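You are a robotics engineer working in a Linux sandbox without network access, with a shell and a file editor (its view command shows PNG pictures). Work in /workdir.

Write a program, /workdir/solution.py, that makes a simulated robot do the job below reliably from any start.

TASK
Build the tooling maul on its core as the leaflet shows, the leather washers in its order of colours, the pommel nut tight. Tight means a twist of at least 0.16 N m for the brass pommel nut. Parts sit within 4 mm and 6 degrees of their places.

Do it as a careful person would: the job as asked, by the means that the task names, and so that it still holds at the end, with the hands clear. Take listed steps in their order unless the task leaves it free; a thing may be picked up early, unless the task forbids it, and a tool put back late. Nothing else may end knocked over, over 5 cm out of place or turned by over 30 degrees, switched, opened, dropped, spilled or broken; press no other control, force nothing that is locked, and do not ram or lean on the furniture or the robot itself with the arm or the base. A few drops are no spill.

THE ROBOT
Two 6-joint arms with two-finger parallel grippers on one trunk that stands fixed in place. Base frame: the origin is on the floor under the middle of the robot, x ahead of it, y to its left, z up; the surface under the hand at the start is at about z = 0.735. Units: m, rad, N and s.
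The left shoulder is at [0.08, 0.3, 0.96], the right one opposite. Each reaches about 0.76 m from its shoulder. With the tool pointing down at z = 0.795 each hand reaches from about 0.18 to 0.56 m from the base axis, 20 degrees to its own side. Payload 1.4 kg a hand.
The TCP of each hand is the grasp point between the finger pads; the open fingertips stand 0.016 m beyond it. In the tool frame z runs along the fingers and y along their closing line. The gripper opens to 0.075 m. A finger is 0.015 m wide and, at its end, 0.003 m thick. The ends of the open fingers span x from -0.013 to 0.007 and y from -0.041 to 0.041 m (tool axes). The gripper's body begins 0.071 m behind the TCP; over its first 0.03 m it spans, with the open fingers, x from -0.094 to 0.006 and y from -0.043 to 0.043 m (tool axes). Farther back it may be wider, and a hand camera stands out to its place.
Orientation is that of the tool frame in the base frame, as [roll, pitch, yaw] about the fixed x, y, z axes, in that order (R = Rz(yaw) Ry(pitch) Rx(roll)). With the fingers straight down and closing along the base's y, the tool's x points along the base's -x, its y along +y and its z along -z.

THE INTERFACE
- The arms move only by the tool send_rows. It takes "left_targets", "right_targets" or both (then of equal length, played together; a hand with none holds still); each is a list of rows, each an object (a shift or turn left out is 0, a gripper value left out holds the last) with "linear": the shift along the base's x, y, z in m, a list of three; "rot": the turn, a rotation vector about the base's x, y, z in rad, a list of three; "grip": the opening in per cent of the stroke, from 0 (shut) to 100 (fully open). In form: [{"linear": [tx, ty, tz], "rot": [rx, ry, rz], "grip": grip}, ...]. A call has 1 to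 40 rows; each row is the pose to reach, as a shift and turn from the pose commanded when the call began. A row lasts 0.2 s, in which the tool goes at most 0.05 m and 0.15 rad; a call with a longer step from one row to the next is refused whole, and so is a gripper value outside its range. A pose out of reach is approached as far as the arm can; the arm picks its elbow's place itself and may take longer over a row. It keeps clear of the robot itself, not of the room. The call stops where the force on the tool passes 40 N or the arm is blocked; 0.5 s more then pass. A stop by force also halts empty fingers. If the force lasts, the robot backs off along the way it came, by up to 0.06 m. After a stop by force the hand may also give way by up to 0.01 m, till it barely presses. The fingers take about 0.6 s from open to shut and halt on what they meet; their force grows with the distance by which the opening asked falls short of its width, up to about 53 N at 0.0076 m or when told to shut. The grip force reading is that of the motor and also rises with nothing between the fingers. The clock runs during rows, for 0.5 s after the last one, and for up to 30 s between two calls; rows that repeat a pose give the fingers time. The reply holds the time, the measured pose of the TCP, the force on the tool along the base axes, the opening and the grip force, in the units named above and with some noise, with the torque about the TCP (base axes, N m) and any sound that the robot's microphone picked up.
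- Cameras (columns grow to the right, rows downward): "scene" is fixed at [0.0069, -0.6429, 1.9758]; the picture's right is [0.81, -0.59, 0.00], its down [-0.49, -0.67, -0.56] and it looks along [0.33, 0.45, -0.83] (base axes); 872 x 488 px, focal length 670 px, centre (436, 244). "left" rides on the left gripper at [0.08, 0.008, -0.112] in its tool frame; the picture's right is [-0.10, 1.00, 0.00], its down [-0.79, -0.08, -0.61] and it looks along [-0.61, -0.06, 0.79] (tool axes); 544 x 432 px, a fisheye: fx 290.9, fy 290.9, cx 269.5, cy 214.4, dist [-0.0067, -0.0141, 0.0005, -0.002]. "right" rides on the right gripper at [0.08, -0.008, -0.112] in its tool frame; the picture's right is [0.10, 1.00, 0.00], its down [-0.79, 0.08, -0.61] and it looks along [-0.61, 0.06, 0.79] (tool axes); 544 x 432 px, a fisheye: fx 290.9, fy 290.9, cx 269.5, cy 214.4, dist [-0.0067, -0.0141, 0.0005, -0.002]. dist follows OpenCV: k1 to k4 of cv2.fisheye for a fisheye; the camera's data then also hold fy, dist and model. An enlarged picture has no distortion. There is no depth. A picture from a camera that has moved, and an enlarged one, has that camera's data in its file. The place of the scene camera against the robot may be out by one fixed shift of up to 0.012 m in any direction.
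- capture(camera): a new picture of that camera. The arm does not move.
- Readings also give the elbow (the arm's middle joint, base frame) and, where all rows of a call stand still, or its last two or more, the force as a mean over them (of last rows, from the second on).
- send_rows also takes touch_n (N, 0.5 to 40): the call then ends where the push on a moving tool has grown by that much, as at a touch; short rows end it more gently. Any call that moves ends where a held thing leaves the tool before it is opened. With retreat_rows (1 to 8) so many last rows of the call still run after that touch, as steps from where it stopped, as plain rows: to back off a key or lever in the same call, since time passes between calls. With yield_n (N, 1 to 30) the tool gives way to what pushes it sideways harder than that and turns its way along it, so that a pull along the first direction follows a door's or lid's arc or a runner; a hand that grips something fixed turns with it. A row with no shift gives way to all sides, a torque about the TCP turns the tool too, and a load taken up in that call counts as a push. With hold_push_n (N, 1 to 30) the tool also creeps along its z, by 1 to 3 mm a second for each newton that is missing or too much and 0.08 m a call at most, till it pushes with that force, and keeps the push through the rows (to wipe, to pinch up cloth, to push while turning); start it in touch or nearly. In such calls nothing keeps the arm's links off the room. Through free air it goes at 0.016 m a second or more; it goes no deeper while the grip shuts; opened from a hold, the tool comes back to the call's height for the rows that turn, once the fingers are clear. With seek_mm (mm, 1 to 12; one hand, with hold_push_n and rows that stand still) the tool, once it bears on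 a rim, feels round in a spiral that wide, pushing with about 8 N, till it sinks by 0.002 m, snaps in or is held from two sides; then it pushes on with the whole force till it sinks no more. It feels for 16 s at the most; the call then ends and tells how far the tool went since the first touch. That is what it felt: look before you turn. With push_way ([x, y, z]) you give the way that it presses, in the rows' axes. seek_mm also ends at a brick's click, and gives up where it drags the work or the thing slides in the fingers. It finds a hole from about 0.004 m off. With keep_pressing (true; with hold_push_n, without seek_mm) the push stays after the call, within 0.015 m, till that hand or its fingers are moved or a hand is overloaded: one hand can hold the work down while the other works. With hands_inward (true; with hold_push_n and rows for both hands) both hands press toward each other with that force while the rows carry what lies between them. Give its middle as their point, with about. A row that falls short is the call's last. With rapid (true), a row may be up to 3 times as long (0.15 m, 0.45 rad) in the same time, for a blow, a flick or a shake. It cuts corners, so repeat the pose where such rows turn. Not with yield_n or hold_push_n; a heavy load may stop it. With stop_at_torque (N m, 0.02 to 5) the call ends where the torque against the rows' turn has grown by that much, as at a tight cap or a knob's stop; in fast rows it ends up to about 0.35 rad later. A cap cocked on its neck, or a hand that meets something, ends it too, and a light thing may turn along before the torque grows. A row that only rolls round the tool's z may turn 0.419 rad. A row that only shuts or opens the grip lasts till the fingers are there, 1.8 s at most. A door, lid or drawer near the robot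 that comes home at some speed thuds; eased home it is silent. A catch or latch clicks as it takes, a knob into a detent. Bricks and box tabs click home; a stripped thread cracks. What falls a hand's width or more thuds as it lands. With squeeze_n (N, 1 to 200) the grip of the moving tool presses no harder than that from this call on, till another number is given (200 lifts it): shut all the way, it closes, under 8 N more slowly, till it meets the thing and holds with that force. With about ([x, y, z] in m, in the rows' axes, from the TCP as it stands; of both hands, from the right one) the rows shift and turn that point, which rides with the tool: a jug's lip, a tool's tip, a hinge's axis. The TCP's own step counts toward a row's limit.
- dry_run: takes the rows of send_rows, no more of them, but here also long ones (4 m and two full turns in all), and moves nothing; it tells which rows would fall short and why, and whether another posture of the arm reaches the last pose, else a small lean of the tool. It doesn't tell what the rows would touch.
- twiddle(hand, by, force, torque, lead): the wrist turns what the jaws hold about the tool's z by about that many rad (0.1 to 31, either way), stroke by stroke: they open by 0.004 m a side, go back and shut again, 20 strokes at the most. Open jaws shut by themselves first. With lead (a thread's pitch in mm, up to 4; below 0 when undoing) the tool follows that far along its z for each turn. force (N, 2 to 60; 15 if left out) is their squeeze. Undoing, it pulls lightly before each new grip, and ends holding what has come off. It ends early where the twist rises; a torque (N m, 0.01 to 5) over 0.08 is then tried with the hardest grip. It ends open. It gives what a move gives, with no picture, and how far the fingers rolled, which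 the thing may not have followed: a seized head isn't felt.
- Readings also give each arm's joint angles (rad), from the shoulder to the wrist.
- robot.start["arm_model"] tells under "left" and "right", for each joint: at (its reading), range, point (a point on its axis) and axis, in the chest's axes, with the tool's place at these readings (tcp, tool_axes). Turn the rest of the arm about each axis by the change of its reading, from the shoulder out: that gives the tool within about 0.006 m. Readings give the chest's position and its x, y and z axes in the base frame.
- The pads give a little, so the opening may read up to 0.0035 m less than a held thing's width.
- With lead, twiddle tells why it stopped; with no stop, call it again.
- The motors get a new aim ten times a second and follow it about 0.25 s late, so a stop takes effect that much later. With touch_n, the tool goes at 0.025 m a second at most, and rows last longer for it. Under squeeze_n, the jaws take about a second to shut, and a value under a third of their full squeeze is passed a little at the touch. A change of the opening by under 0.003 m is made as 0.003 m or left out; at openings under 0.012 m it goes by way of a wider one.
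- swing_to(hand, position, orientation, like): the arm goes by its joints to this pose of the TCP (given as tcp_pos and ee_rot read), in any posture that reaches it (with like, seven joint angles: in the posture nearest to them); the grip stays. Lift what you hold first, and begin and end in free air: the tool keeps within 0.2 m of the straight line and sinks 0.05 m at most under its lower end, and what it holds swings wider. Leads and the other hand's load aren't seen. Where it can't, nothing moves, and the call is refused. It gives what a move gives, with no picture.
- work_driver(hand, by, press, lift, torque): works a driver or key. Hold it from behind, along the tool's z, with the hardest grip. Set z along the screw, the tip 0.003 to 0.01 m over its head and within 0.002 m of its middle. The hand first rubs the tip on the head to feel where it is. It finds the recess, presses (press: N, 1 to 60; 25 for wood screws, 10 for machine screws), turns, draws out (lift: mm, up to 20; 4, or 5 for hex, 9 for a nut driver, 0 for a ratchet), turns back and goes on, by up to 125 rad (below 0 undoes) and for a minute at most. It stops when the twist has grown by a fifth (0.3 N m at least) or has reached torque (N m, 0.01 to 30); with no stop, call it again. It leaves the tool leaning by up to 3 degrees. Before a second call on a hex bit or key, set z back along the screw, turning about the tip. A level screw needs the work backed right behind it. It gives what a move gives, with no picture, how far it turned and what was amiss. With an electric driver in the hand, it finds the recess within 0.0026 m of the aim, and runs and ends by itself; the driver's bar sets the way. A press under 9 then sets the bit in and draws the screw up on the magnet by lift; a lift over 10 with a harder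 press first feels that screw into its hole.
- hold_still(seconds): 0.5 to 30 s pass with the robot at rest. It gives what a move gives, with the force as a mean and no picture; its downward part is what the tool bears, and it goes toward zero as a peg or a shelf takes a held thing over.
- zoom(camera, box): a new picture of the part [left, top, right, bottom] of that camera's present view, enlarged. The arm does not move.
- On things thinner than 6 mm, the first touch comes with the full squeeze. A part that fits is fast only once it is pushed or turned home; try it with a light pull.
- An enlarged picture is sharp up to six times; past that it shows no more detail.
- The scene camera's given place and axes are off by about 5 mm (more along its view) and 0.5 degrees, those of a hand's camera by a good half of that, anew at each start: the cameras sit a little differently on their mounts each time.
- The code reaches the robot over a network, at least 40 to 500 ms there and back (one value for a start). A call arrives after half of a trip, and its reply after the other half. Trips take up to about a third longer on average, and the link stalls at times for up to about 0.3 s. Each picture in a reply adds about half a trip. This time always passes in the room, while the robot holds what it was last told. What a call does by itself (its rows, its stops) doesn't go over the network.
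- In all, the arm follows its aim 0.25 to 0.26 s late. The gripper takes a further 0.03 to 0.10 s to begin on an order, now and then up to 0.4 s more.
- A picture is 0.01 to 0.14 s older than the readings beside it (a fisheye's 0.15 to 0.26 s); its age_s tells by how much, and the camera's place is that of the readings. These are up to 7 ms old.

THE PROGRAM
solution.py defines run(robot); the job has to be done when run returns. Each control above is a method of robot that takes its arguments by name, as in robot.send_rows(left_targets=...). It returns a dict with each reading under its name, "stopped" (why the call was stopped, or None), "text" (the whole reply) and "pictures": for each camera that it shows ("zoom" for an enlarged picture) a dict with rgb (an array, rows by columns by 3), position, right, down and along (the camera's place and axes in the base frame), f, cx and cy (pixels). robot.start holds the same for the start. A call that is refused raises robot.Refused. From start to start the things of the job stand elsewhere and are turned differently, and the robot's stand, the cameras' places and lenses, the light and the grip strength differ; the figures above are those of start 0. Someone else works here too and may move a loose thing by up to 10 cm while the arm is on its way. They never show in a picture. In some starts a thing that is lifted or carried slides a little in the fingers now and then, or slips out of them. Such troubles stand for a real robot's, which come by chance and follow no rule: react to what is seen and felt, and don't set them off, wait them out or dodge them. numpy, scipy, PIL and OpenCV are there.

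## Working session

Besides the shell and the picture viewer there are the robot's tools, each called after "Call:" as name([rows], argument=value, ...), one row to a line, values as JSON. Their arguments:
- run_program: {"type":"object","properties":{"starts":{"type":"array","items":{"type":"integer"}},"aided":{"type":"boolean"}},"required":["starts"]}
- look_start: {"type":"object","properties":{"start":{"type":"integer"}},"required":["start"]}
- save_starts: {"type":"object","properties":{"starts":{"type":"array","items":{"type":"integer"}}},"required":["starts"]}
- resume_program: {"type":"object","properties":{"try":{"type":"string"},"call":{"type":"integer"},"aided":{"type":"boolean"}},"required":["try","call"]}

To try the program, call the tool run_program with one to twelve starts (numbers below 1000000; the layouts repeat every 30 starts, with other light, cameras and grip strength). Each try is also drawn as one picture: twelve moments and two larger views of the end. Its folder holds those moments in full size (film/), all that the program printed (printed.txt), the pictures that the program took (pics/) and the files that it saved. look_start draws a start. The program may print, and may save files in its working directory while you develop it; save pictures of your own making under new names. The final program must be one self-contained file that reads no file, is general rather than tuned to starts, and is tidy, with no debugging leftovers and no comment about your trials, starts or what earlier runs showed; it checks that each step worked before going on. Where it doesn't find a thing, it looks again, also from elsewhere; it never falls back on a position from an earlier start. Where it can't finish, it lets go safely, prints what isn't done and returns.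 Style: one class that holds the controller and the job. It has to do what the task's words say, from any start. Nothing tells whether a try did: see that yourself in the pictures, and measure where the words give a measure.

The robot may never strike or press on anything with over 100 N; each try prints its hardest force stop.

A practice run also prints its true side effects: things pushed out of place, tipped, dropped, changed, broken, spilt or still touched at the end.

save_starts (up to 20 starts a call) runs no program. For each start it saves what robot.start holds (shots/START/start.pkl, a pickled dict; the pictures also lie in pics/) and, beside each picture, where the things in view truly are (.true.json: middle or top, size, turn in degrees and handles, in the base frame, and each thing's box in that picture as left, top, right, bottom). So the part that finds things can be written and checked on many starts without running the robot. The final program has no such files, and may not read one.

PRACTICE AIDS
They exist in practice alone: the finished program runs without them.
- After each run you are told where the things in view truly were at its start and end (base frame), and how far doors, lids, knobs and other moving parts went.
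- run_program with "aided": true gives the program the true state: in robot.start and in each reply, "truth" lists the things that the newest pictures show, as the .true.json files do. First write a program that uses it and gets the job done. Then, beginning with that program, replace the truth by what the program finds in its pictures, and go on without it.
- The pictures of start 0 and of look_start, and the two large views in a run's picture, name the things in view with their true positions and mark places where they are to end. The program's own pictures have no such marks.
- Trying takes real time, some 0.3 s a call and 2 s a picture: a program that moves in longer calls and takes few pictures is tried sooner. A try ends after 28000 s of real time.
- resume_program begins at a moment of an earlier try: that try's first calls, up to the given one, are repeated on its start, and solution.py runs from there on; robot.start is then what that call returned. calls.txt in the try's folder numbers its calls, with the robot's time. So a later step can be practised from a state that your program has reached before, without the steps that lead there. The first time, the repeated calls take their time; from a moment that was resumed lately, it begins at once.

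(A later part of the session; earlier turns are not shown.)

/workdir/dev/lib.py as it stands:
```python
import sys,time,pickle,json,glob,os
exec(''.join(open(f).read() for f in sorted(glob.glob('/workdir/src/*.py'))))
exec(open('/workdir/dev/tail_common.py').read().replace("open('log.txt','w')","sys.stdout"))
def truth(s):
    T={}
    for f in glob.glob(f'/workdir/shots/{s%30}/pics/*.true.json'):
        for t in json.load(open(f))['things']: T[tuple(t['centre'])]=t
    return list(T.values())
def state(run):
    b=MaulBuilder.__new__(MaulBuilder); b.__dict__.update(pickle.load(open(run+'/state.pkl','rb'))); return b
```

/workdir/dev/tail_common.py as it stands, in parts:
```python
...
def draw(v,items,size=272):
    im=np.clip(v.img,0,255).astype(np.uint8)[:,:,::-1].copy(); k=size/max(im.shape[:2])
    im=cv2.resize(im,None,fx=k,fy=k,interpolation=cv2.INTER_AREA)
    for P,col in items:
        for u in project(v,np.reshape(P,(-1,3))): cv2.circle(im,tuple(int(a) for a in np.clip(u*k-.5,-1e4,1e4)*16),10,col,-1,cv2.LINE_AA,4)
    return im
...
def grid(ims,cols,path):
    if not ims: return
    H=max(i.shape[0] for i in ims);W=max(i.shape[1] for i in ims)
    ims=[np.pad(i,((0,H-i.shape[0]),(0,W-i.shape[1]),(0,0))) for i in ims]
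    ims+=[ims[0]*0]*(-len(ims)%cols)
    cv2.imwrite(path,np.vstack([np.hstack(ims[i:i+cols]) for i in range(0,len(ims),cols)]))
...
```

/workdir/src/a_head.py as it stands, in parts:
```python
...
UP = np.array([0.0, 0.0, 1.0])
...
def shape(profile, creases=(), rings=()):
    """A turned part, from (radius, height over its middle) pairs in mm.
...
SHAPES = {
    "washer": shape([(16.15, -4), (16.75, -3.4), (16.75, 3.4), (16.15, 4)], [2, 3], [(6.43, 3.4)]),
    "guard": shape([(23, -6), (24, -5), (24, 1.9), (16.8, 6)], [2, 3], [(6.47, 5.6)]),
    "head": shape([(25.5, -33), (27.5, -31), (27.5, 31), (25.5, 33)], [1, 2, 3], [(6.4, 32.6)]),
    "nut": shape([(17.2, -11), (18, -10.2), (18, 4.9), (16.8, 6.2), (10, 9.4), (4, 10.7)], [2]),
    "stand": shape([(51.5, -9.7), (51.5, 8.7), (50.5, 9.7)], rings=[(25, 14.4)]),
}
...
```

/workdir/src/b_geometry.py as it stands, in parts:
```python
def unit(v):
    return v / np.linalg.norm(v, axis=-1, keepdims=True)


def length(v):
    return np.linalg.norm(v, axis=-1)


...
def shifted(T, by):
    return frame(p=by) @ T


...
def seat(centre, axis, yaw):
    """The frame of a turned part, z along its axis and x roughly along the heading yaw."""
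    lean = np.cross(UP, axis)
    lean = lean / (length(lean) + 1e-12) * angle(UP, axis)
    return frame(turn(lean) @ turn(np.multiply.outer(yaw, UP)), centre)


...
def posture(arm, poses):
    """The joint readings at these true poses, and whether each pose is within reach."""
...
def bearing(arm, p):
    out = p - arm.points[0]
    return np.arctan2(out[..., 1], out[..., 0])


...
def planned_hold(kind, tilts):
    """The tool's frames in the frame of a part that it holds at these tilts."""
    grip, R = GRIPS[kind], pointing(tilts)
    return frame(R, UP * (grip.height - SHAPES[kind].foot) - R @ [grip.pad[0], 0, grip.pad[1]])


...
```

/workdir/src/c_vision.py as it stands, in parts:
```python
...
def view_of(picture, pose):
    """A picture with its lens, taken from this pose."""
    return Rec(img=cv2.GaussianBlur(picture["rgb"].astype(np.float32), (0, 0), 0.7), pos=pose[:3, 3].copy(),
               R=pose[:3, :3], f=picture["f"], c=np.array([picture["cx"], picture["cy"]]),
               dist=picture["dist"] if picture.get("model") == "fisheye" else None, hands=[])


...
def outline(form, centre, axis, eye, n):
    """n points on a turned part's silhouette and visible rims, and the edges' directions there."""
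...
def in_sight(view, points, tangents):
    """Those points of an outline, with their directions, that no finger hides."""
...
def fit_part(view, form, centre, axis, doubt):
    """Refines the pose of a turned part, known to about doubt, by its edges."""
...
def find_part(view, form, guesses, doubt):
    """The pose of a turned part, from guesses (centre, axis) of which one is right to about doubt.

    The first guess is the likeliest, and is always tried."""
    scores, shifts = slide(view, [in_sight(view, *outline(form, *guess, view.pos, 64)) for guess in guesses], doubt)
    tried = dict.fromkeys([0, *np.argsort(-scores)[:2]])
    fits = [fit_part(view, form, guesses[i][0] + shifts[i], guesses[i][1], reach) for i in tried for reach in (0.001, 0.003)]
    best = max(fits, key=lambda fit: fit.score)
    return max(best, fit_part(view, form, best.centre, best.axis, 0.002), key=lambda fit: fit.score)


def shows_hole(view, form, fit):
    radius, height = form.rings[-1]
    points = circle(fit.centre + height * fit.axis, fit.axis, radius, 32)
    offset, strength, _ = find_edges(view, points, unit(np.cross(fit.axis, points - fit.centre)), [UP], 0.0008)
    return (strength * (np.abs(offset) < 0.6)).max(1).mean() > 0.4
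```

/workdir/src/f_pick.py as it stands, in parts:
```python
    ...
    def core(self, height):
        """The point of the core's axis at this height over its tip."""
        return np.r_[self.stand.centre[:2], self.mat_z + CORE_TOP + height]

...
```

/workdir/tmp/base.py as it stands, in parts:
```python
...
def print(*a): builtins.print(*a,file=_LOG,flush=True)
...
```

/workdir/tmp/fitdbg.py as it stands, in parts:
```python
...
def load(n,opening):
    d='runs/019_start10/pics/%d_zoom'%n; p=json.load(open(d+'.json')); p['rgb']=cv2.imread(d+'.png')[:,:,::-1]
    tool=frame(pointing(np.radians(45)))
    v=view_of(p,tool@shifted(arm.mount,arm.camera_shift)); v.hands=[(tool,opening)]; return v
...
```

Call:
resume_program(try="019_start10", call=1193)

```text
start 10: the program ran to its end; ended at 1340 s after 29 calls; force stops 1, the hardest at 40 N; side effects: maul pommel is still touched; picture: runs/020_start10/film.png
truly, at the start (base frame, m): cream maul head middle [0.579, 0.283, 0.777], turned 81.0 degrees; brass guard middle [0.337, -0.107, 0.75], turned 14.0 degrees; black leather washer middle [0.631, 0.154, 0.748], turned -124.0 degrees; burgundy leather washer middle [0.532, -0.407, 0.748], turned 76.0 degrees; tan leather washer middle [0.429, 0.314, 0.748], turned -120.0 degrees; tan leather washer middle [0.626, -0.244, 0.748], turned -43.0 degrees; tan leather washer middle [0.494, 0.318, 0.748], turned -3.0 degrees; burgundy leather washer middle [0.648, -0.118, 0.748], turned 8.0 degrees; black leather washer middle [0.463, 0.151, 0.748], turned -116.0 degrees; tan leather washer middle [0.473, 0.051, 0.748], turned -139.0 degrees; tan leather washer middle [0.411, -0.1, 0.748], turned 142.0 degrees; black leather washer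 middle [0.575, -0.31, 0.748], turned -138.0 degrees; burgundy leather washer middle [0.391, -0.239, 0.748], turned 134.0 degrees; tan leather washer middle [0.622, 0.216, 0.748], turned 112.0 degrees; tan leather washer middle [0.623, -0.02, 0.748], turned -152.0 degrees; tan leather washer middle [0.356, 0.105, 0.748], turned 29.0 degrees
truly, at the end (base frame, m): cream maul head middle [0.5, -0.043, 0.801], turned 15.0 degrees; brass guard middle [0.5, -0.043, 0.84], turned 10.0 degrees; black leather washer middle [0.5, -0.043, 0.969], turned -151.0 degrees; burgundy leather washer middle [0.501, -0.043, 0.961], turned 140.0 degrees; tan leather washer middle [0.5, -0.043, 0.874], turned 168.0 degrees; tan leather washer middle [0.5, -0.043, 0.937], turned -19.0 degrees; tan leather washer middle [0.5, -0.043, 0.953], turned -60.0 degrees; burgundy leather washer middle [0.5, -0.043, 0.929], turned 31.0 degrees; black leather washer middle [0.5, -0.043, 0.897], turned -134.0 degrees; tan leather washer middle [0.5, -0.043, 0.881], turned -147.0 degrees; tan leather washer middle [0.5, -0.043, 0.866], turned 143.0 degrees; black leather washer middle [0.501, -0.043, 0.921], turned -106.0 degrees; burgundy leather washer middle [0.5, -0.043, 0.889], turned 154.0 degrees; tan leather washer middle [0.5, -0.043, 0.913], turned 75.0 degrees; tan leather washer middle [0.501, -0.043, 0.945], turned -150.0 degrees; tan leather washer middle [0.5, -0.043, 0.905], turned -1.0 degrees
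```

```bash
cd /workdir && cut -c1-150 runs/020_start10/log.txt | sed 's/  */ /g'; ls runs/020_start10
```

```text
PICK nut [0.3975 0.005 0.7555] right [ 0. 50.] 0.0183 0.6557
 send 1194 l [0.3379 0.357 0.9306] err [3.4 1.2 0.5] [ 0.1 -0.3 0. ] F [2. 0.5 0.8] M [-0.02, -0.04, 0.01] w 0.0474 t 1312.0 
 send 1195 r [ 0.3508 -0.1301 1.0001] err [-1.3 -1.4 -1.2] [-0.1 0.7 -0.3] F [1.4 1.3 0.3] M [-0.03, 0.02, 0.01] w 0.0507 t 1312.8 
 send 1196 r [0.3906 0.0002 0.8288] err [-1.1 -0.6 1.4] [-0.1 0.6 -0.3] F [-0.6 -1.1 1.6] M [-0.02, 0.05, -0.03] w 0.0507 t 1315.4 
fit 0 nut OK [0.3968 0.0107 0.7589] 0.52 z4.2 t1.2 [0.09 0.58] True
 send 1205 r [0.3911 0.0045 0.7773] err [-0.3 -1.2 -0.1] [-0.7 0.2 -0.2] F [-0.3 -0.8 2.5] M [-0.08, 0.04, 0.02] w 0.0507 t 1320.1 
 send 1206 r [0.3922 0.0056 0.7774] err [ 0.4 -1. -0. ] [-0.5 0.1 -0.1] F [0.3 0.1 2.3] M [-0.05, 0.03, -0.02] w 0.0507 t 1321.1 
again 1 nut [0.3995 0.0119 0.7579] d [ 2.7 1.2 -1. ] 1.0 tilt 0.9 0.5
 send 1208 r [0.3956 0.0077 0.7657] err [ 1. -0.2 1.2] [-0.1 0. -0.1] F [-2.7 -1.3 2.1] M [-0.04, -0.03, -0.01] w 0.0507 t 1323.2 
again 2 nut [0.3998 0.0123 0.7581] d [0.3 0.4 0.2] 0.3 tilt 1.0 0.44
hold error [ 0.9376 -0.3968 1.0231] [ 0.0062 -0.6281 -0. ]
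 send 1210 r [0.395 0.0079 0.765 ] err [ 0.5 -0. 0.4] [-0.1 0.2 -0.2] F [ 0.2 -0.6 2.6] M [-0.01, 0.02, 0.01] w 0.0355 t 1325.0 
 send 1211 r [0.3911 0.0044 0.7994] err [-4.6 -3.6 -5.9] [-1.3 0.9 -0.1] F [ 0. -0.3 -4.9] M [-0.01, -0.07, 0.01] w 0.0355 t 1326.6 
 send 1212 r [0.3949 0.0058 0.8037] err [-3.8 -4.2 -5.6] [-1.3 1.2 -0.1] F [-0.5 0.7 -3.6] M [-0.03, 0.0, -0.02] w 0.0355 t 1327.7 
again 3 nut [0.3956 0.0053 0.7991] d [-3.4 -5. 3.1] 3.0 tilt 2.6 0.42
hold error [ 7.0938 0.9697 -2.0374] [0.0231 2.4009 0.0005]
 send 1214 r [ 0.4965 -0.0423 1.0276] err [-4.9 -3.2 -5.1] [-0.7 1.4 -0.1] F [ 0.9 0.7 -0.1] M [-0.08, 0.07, -0.01] w 0.0355 t 1332.8 
again 4 nut [ 0.5003 -0.0407 1.0222] d [ 3.3 2.4 -0.8] 2.5 tilt 2.2 0.31
 send 1216 l [0.3629 0.0625 1. ] err [-2. 0.5 -1.1] [ 0.1 0.6 -0.2] F [-3.6 2.6 -1.9] M [0.0, 0.06, -0.01] w 0.0474 t 1336.7 
 send 1217 r [ 0.4955 -0.0428 1.0161] err [-2.9 -2.2 -3.8] [-0.3 1.1 -0.1] F [-4.7 -2.9 -3. ] M [0.08, -0.04, 0.02] w 0.0355 t 1338.1 
 send 1218 r [ 0.4953 -0.0431 1.0161] err [-3. -2.5 -3.8] [-0.3 1.2 -0.1] F [-3.8 -3.4 -3.7] M [0.03, -0.01, -0.01] w 0.0355 t 1339.1 
core 0.02 0.5
views 5 nut [ 0.7 2.1 -1. ] 2.6 0.39
core 0.41 0.2
views 6 nut [ 3.2 -8.9 -0.9] 6.0 0.78
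lean [5.7122 2.8773] [ 0.2946 -0.2697]
[-0.0048 -0.0003 0. ]
CALLS 1222
calls.txt
end.pkl
film
film.png
ids0.jpg
log.txt
nut_left.pkl
nut_right.pkl
pics
printed.txt
solution.py
```

View /workdir/runs/020_start10/ids0.jpg

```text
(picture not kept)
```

```bash
cd /workdir && cat > tmp/nutfit.py <<'EOF'
exec(open('/workdir/dev/lib.py').read())
b=state('runs/019_start10'); arm=b.arms[1]
run='runs/020_start10'
calls=[l.split() for l in open(run+'/calls.txt')]
zs=sorted(glob.glob(run+'/pics/*_zoom.json'),key=lambda f:int(os.path.basename(f).split('_')[0]))
zc=[int(c[0]) for c in calls if c[3]=='zoom' and int(c[0])>1193]; Z=dict(zip(zc,zs[-len(zc):]))
hold=planned_hold('nut',np.radians(50)); V=[]
for n,h,op in ((1197,.065,.05),(1207,.012,.05),(1209,0,.05),(1213,0,.0355),(1215,0,.0355)):
    f=Z[n]; p=json.load(open(f)); p['rgb']=cv2.imread(f[:-4]+'png')[:,:,::-1]
    tool=shifted(hold,UP*h); v=view_of(p,tool@shifted(arm.mount,arm.camera_shift)); v.hands=[(tool,op)]; V.append(v)
def mk(x): return shape([(x[0]-x[1],-11),(x[0],-11+x[2]),(x[0],x[3]),(x[4],x[5]),(13.5,x[6]),(11,x[7]),(6,x[8]),(1,x[9])],[3])
x=np.array([18.3,.8,.8,3.5,17.2,4.7,8.4,9.7,10.7,11.1])
F=[find_part(v,mk(x),[(np.zeros(3),UP)],.012) for v in V]
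def ev(x):
    G=[fit_part(v,mk(x),f.centre,f.axis,.0008) for v,f in zip(V,F)]; return np.mean([g.score for g in G]),G
best,F=ev(x); print(best)
for st in (.5,.3,.3,.15,.15):
    for i in range(1,len(x)):
        for d in (st,-st):
            y=x.copy(); y[i]+=d; s,G=ev(y)
            if s>best: best,x,F=s,y,G; break
    print(round(best,3),x.round(2))
for f in F: print((f.centre*1e3).round(1),np.degrees(f.axis[:2]).round(1),round(f.score,2))
grid([draw(v,[(in_sight(v,*outline(mk(x),f.centre,f.axis,v.pos,140))[0],(0,255,0))],600)[::-1,::-1][50:520] for v,f in zip(V,F)],3,'tmp/v.png')
EOF
time python3 tmp/nutfit.py
```

```text
0.4888925839559854
0.516 [18.3  0.8  0.8  3.  17.2  4.7  8.4  9.2 10.7 11.6]
0.522 [18.3  0.8  0.8  3.  17.2  4.7  8.4  9.5 10.7 11.9]
0.522 [18.3  0.8  0.8  3.  17.2  4.7  8.4  9.5 10.7 11.9]
0.529 [18.3   0.8   0.65  3.15 17.2   4.7   8.4   9.5  10.7  11.75]
0.529 [18.3   0.65  0.65  3.15 17.2   4.7   8.4   9.5  10.7  11.75]
[5.7 5.7 3.3] [-4.8  0.3] 0.5
[-1.2  0.6  1.5] [-3.1 -0.9] 0.51
[ 0.4  1.2 -0.6] [0.9 0.1] 0.57
[0.4 0.4 0.5] [0.2 0.2] 0.54
[0.3 0.3 0.4] [0.7 0.3] 0.52
real	0m7.254s
user	0m6.277s
sys	0m0.309s
```

View /workdir/tmp/v.png

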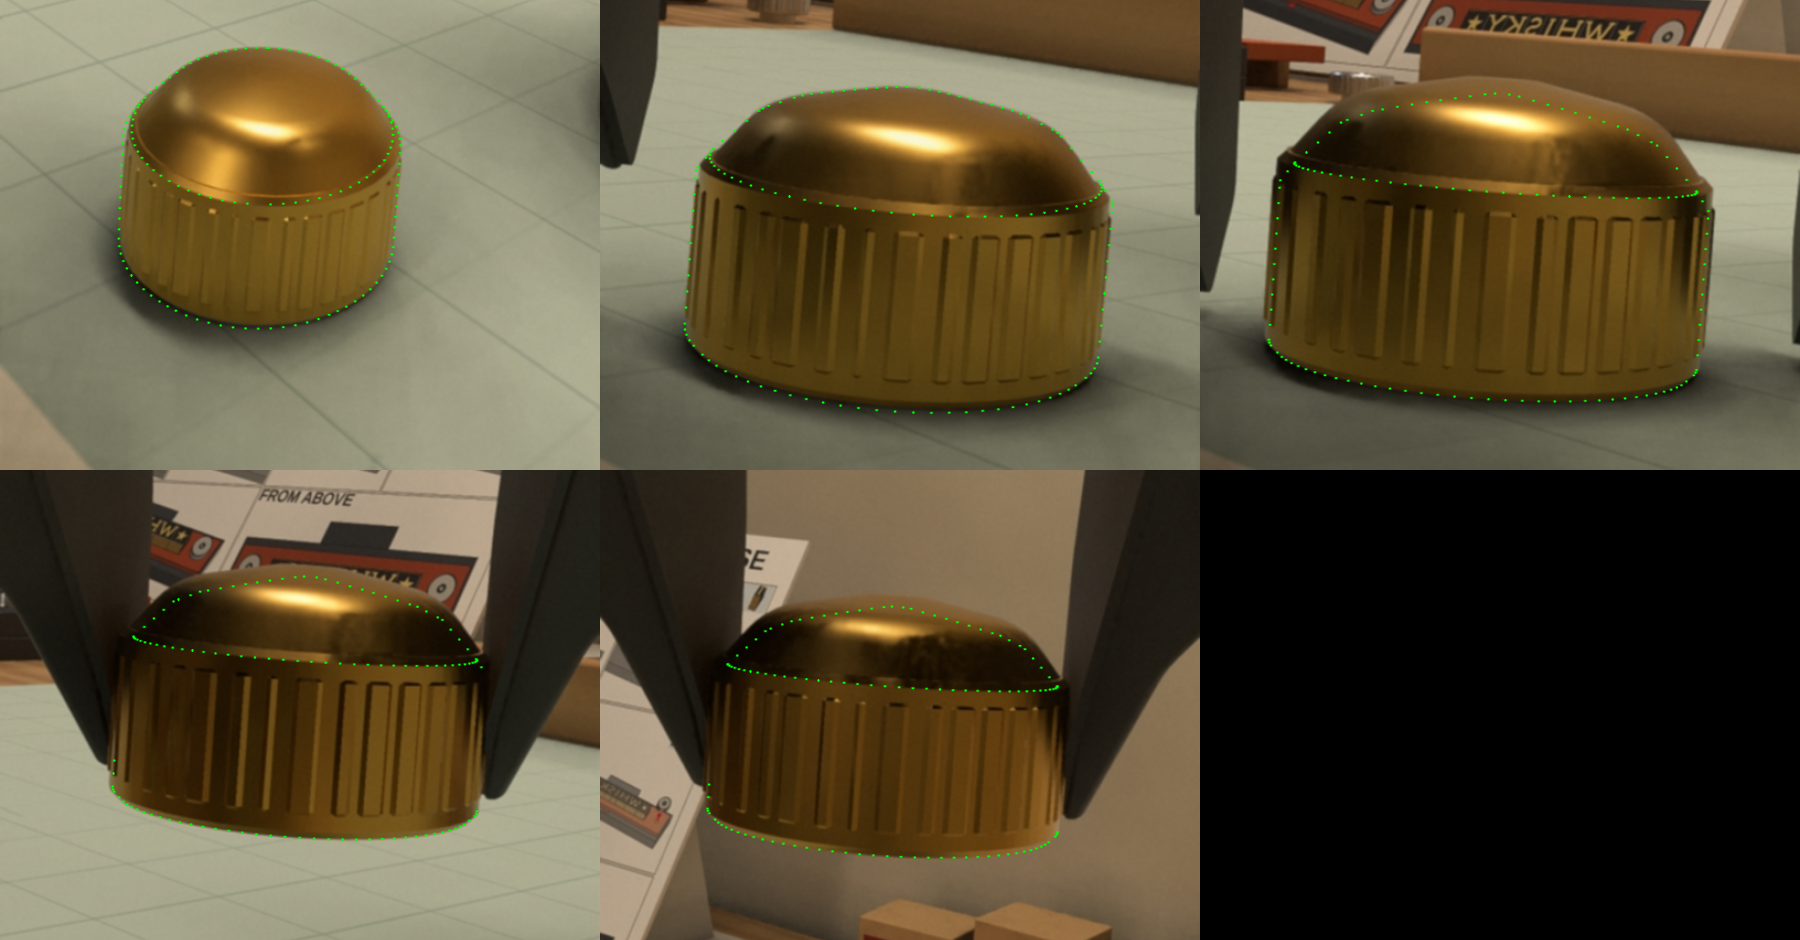

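```bash
cd /workdir && python3 - <<'EOF'
s=open('tmp/nutfit.py').read()
s=s.replace("x=np.array([18.3,.8,.8,3.5,17.2,4.7,8.4,9.7,10.7,11.1])","x=np.array([18.3,.8,.8,4.6,17.2,5.7,10.,11.2,12.5,13.2])")
s=s.replace("(1,x[9])],[3])","(1,x[9])],[2])")
s=s.replace("return np.mean([g.score for g in G]),G","return np.mean([g.score for g in G])-3*np.mean([abs(g.axis[0]-.008) for g in G[:3]]),G")
s=s.replace("for st in (.5,.3,.3,.15,.15):","for st in (.4,.3,.3,.2,.15,.15,.1,.1):")
s=s.replace("    print(round(best,3),x.round(2))","    F=[max(f,find_part(v,mk(x),[(np.zeros(3),UP)],.012),key=lambda f:f.score) for v,f in zip(V,F)]; best,F=ev(x); print(round(best,3),x.round(2))")
open('tmp/nutfit.py','w').write(s)
EOF
python3 tmp/nutfit.py
```

```text
0.3901051817796092
0.456 [18.3  0.8  0.8  4.6 17.2  5.7 10.  11.2 12.1 12.8]
0.469 [18.3  0.8  0.8  4.9 17.5  5.7 10.  11.2 12.1 13.1]
0.507 [18.3  1.1  0.5  4.9 17.5  5.7 10.3 11.2 12.4 13.1]
0.539 [18.3  1.3  0.7  4.9 17.7  5.7 10.3 11.4 12.4 13.3]
0.547 [18.3   1.15  0.7   4.9  17.85  5.7  10.3  11.4  12.4  13.15]
0.546 [18.3   1.15  0.7   4.9  17.85  5.7  10.3  11.4  12.4  13.15]
0.548 [18.3   1.05  0.7   4.9  17.85  5.7  10.3  11.4  12.4  13.15]
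0.548 [18.3   1.05  0.7   4.9  17.85  5.7  10.3  11.4  12.4  13.15]
[6.3 5.6 1.4] [-3.1 -1.4] 0.48
[ 2.7  1.  -0.4] [ 1.  -0.7] 0.67
[-0.   1.1 -0.5] [ 0.3 -0. ] 0.66
[0.3 0.4 0.4] [0.4 0.2] 0.66
[0.4 0.4 0.3] [0.7 0.2] 0.64
```

View /workdir/tmp/v.png

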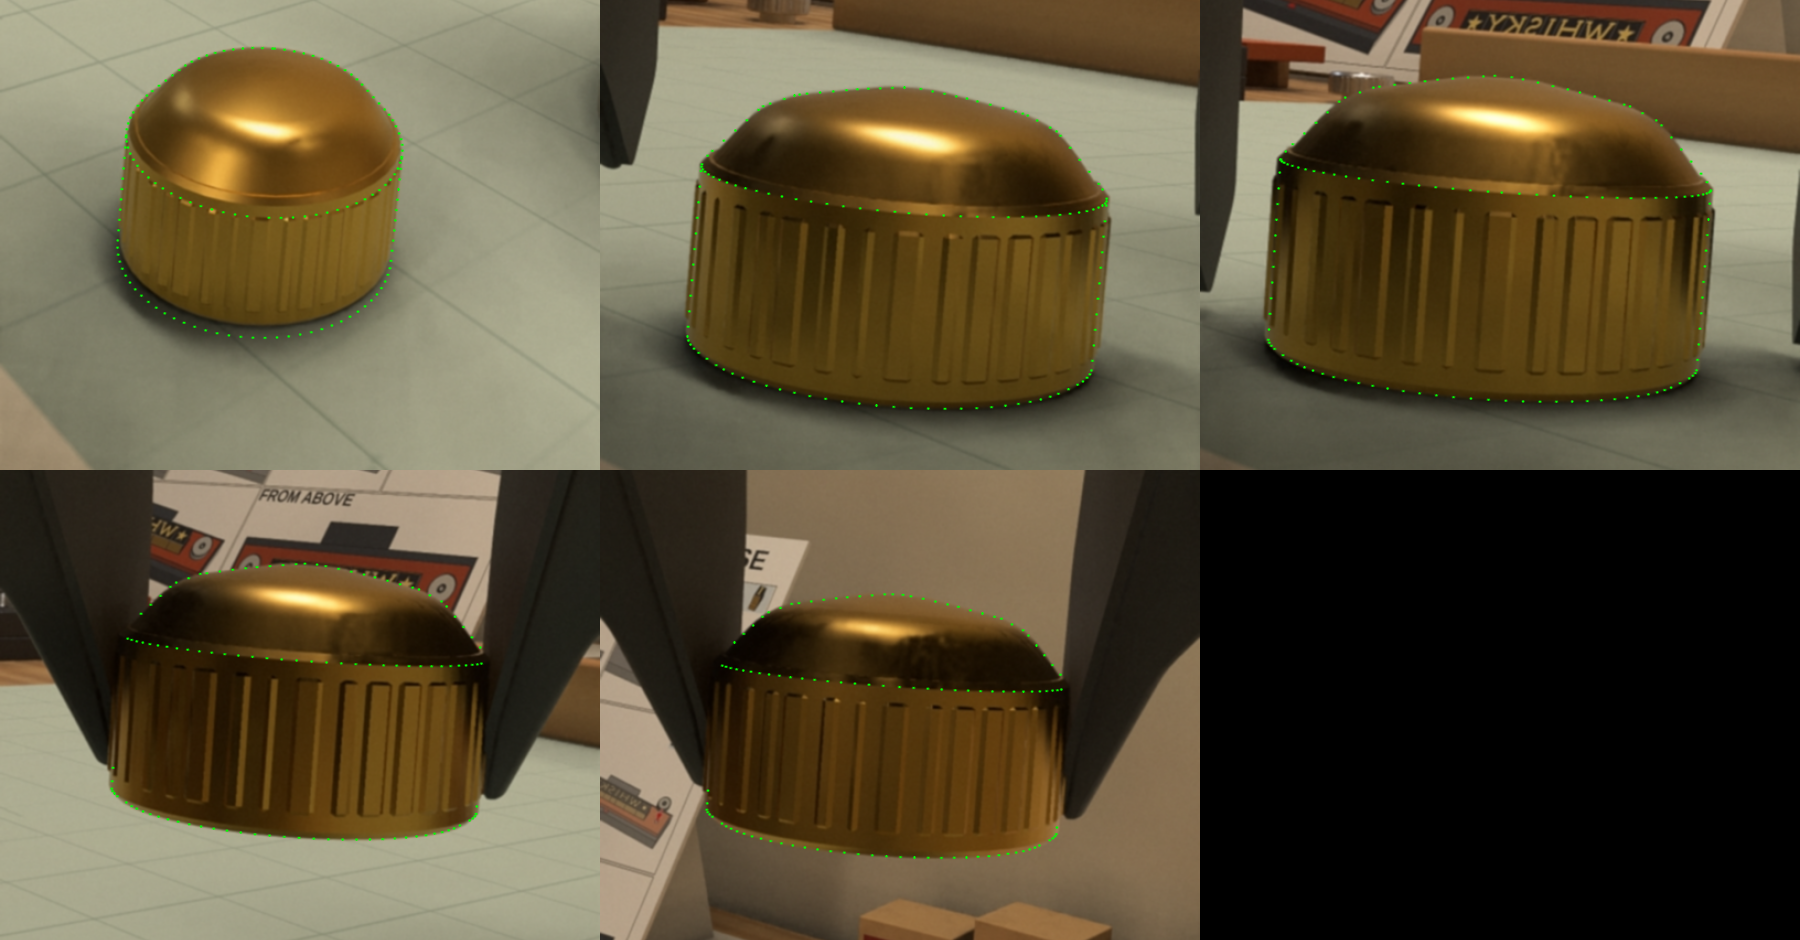

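```bash
cd /workdir && python3 - <<'EOF'
p='src/a_head.py'; s=open(p).read()
old=s[s.index('    "nut": shape('):s.index('    "stand": shape(')]
s=s.replace(old,'''    "nut": shape([(17.3, -12), (18.3, -11.3), (18.65, -9.5), (18.65, 2), (18.3, 3.9), (17.6, 4.8), (13.5, 9.3), (11, 10.4),
                  (6, 11.4), (1, 12.1)], [4]),
''')
open(p,'w').write(s)
s=open('tmp/nutfit.py').read()
s=s[:s.index("def mk(x)")]+'''
rng=np.random.default_rng(0); form=SHAPES['nut']; F=[]
for v in V:
    fs=[find_part(v,form,[(rng.normal(0,.002,3)+(v is V[0])*np.array([.004,.004,.002]),unit(UP+rng.normal(0,.02,3)))],.01) for k in range(20)]
    f=max(fs,key=lambda f:f.score); F.append(f)
    print((f.centre*1e3).round(1),np.degrees(f.axis[:2]).round(1),round(f.score,2),np.sort([round(length(g.centre-f.centre)*1e3,1) for g in fs])[[10,15,17,19]],np.sort([round(g.score,2) for g in fs])[[0,2,4,10]])
'''
open('tmp/nutfit2.py','w').write(s)
EOF
python3 tmp/nutfit2.py
```

```text
[8.1 5.8 1. ] [-0.8 -1. ] 0.5 [0.5 0.5 0.6 1. ] [0.37 0.49 0.49 0.49]
[ 2.9  1.  -0.5] [ 1.  -0.7] 0.63 [0.  1.1 1.1 1.3] [0.34 0.37 0.39 0.63]
[-0.2  1.3 -0.5] [ 0.4 -0.1] 0.66 [1.1 1.5 3.4 4.6] [0.31 0.35 0.38 0.58]
[0.3 0.4 0.4] [0.4 0.1] 0.66 [0. 0. 0. 0.] [0.66 0.66 0.66 0.66]
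[0.4 0.4 0.3] [0.6 0.1] 0.64 [0.  0.  0.  3.7] [0.43 0.64 0.64 0.64]
```

```bash
cd /workdir && python3 - <<'EOF'
p='src/c_vision.py'; s=open(p).read()
old=s[s.index("    best = max(fits, key"):s.index("def shows_hole")]
s=s.replace(old,'''    best = max(fits, key=lambda fit: fit.score)
    if 0.28 < best.score < 0.62:
        sight = unit(best.centre - view.pos)
        fits += [fit_part(view, form, best.centre + farther * sight, unit(best.axis + lean * sight), 0.0012)
                 for farther in (-0.004, 0.004) for lean in (-0.04, 0.04)]
    best = max(fits, key=lambda fit: fit.score)
    return max(best, fit_part(view, form, best.centre, best.axis, 0.002), key=lambda fit: fit.score)


''')
open(p,'w').write(s)
s=open('tmp/nutfit2.py').read()
s=s.replace("for v in V:\n","for v,cr in [(v,cr) for cr in ([4],[5],[4,5]) for v in V[:3]]:\n    form.creases=cr\n")
open('tmp/nutfit2.py','w').write(s)
EOF
python3 tmp/nutfit2.py; cat > tmp/yawrange.py <<'EOF'
exec(open('/workdir/dev/lib.py').read())
b=state('runs/019_start10'); b.parts=[]
for arm in b.arms:
  for tilt in (35,40,45,50,55,60,65,70,80,90):
    ys=np.arange(-120,121,5); P=seat(b.core(0.004),UP,bearing(arm,b.core(0))+np.radians(ys))@planned_hold('nut',np.radians(tilt))
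    q,ok=posture(arm,P); print(arm.name,tilt,ys[ok][[0,-1]] if ok.any() else None,ok.sum(), q[ok][[0,-1]].round(2) if ok.any() and tilt==50 else '')
print(arm.limits, np.degrees([bearing(a,b.core(0)) for a in b.arms]))
EOF
python3 tmp/yawrange.py
```

```text
[10.4  6.1 -0.1] [-1.6 -1.4] 0.58 [0.  0.  0.  1.5] [0.4  0.58 0.58 0.58]
[ 3.3  0.8 -0.5] [ 0.8 -0.6] 0.64 [0.4 0.4 0.4 1.6] [0.39 0.63 0.63 0.63]
[-0.2  1.3 -0.5] [ 0.4 -0.1] 0.66 [0.1 0.1 1.4 1.5] [0.38 0.39 0.63 0.63]
[8.8 5.8 0.6] [-1.5 -1.2] 0.58 [0.8 2.9 2.9 3.8] [0.29 0.48 0.54 0.58]
[ 3.3  0.8 -0.5] [ 0.6 -0.6] 0.61 [0.  1.3 1.3 1.3] [0.58 0.6  0.6  0.61]
[-1.1  1.  -0.4] [ 0.1 -0.4] 0.58 [0. 0. 0. 0.] [0.58 0.58 0.58 0.58]
[10.4  6.1 -0.1] [-1.5 -1.2] 0.49 [0.5 1.8 1.8 2.2] [0.46 0.48 0.48 0.48]
[ 3.3  0.8 -0.5] [ 0.7 -0.5] 0.63 [0.3 0.3 0.3 1.4] [0.57 0.59 0.6  0.6 ]
[-0.1  1.3 -0.5] [ 0.3 -0.1] 0.61 [0.4 1.  1.1 1.1] [0.56 0.56 0.56 0.58]
left 35 [-10  10] 5 
left 40 [-35  35] 15 
left 45 [-45  45] 19 
left 50 [-50  50] 21 [[ 0.49  0.95  0.51  1.21  0.87 -0.86]
 [ 0.81  0.92  0.56  1.17  2.31  0.79]]
left 55 [-55  55] 23 
left 60 [-60  60] 25 
left 65 [-60  60] 25 
left 70 [-65  65] 27 
left 80 [-65  65] 27 
left 90 [-65  65] 27 
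right 35 [-60  60] 25 
right 40 [-60  65] 26 
right 45 [-65  70] 28 
right 50 [-65  70] 28 [[ 0.77  0.78  0.75  1.31  2.44  1.21]
 [ 0.34  0.83  0.66  1.39  0.73 -1.38]]
right 55 [-70  70] 29 
right 60 [-70  70] 29 
right 65 [-70  70] 29 
right 70 [-70  70] 29 
right 80 [-70  70] 29 
right 90 [-60  65] 26 
[[-2.5831  3.0194]
 [-1.5359  2.0595]
 [ 0.0349  3.0543]
 [-1.5359  1.5359]
 [ 0.0349  3.1067]
 [-2.0595  2.0595]] [-38.0033  30.3805]
```

```bash
cd /workdir; ls; wc -l src/*.py dev/*.py; cat build.sh
```

```text
__pycache__
build.sh
dev
pics
runs
shots
solution.py
src
start0
tmp
   75 src/a_head.py
  177 src/b_geometry.py
  208 src/c_vision.py
  167 src/d_arms.py
  197 src/e_find.py
  153 src/f_pick.py
   90 src/g_core.py
   29 src/h_main.py
   29 dev/cal2.py
   35 dev/calib_study.py
   22 dev/dbg.py
   22 dev/det_study.py
   26 dev/dims.py
   39 dev/dims2.py
   25 dev/finger_study.py
   10 dev/lib.py
   13 dev/mat_study.py
   33 dev/model_study.py
   11 dev/t_hand.py
   12 dev/t_nut1.py
    8 dev/t_pick.py
    8 dev/t_stack.py
   19 dev/t_step.py
   18 dev/t_survey.py
   70 dev/tail_common.py
  178 dev/vis.py
 1674 total
#!/bin/bash
cd /workdir; cat src/*.py > solution.py
if [ -n "$1" ]; then cat dev/tail_common.py dev/$1.py >> solution.py; fi
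python3 -m py_compile solution.py
```

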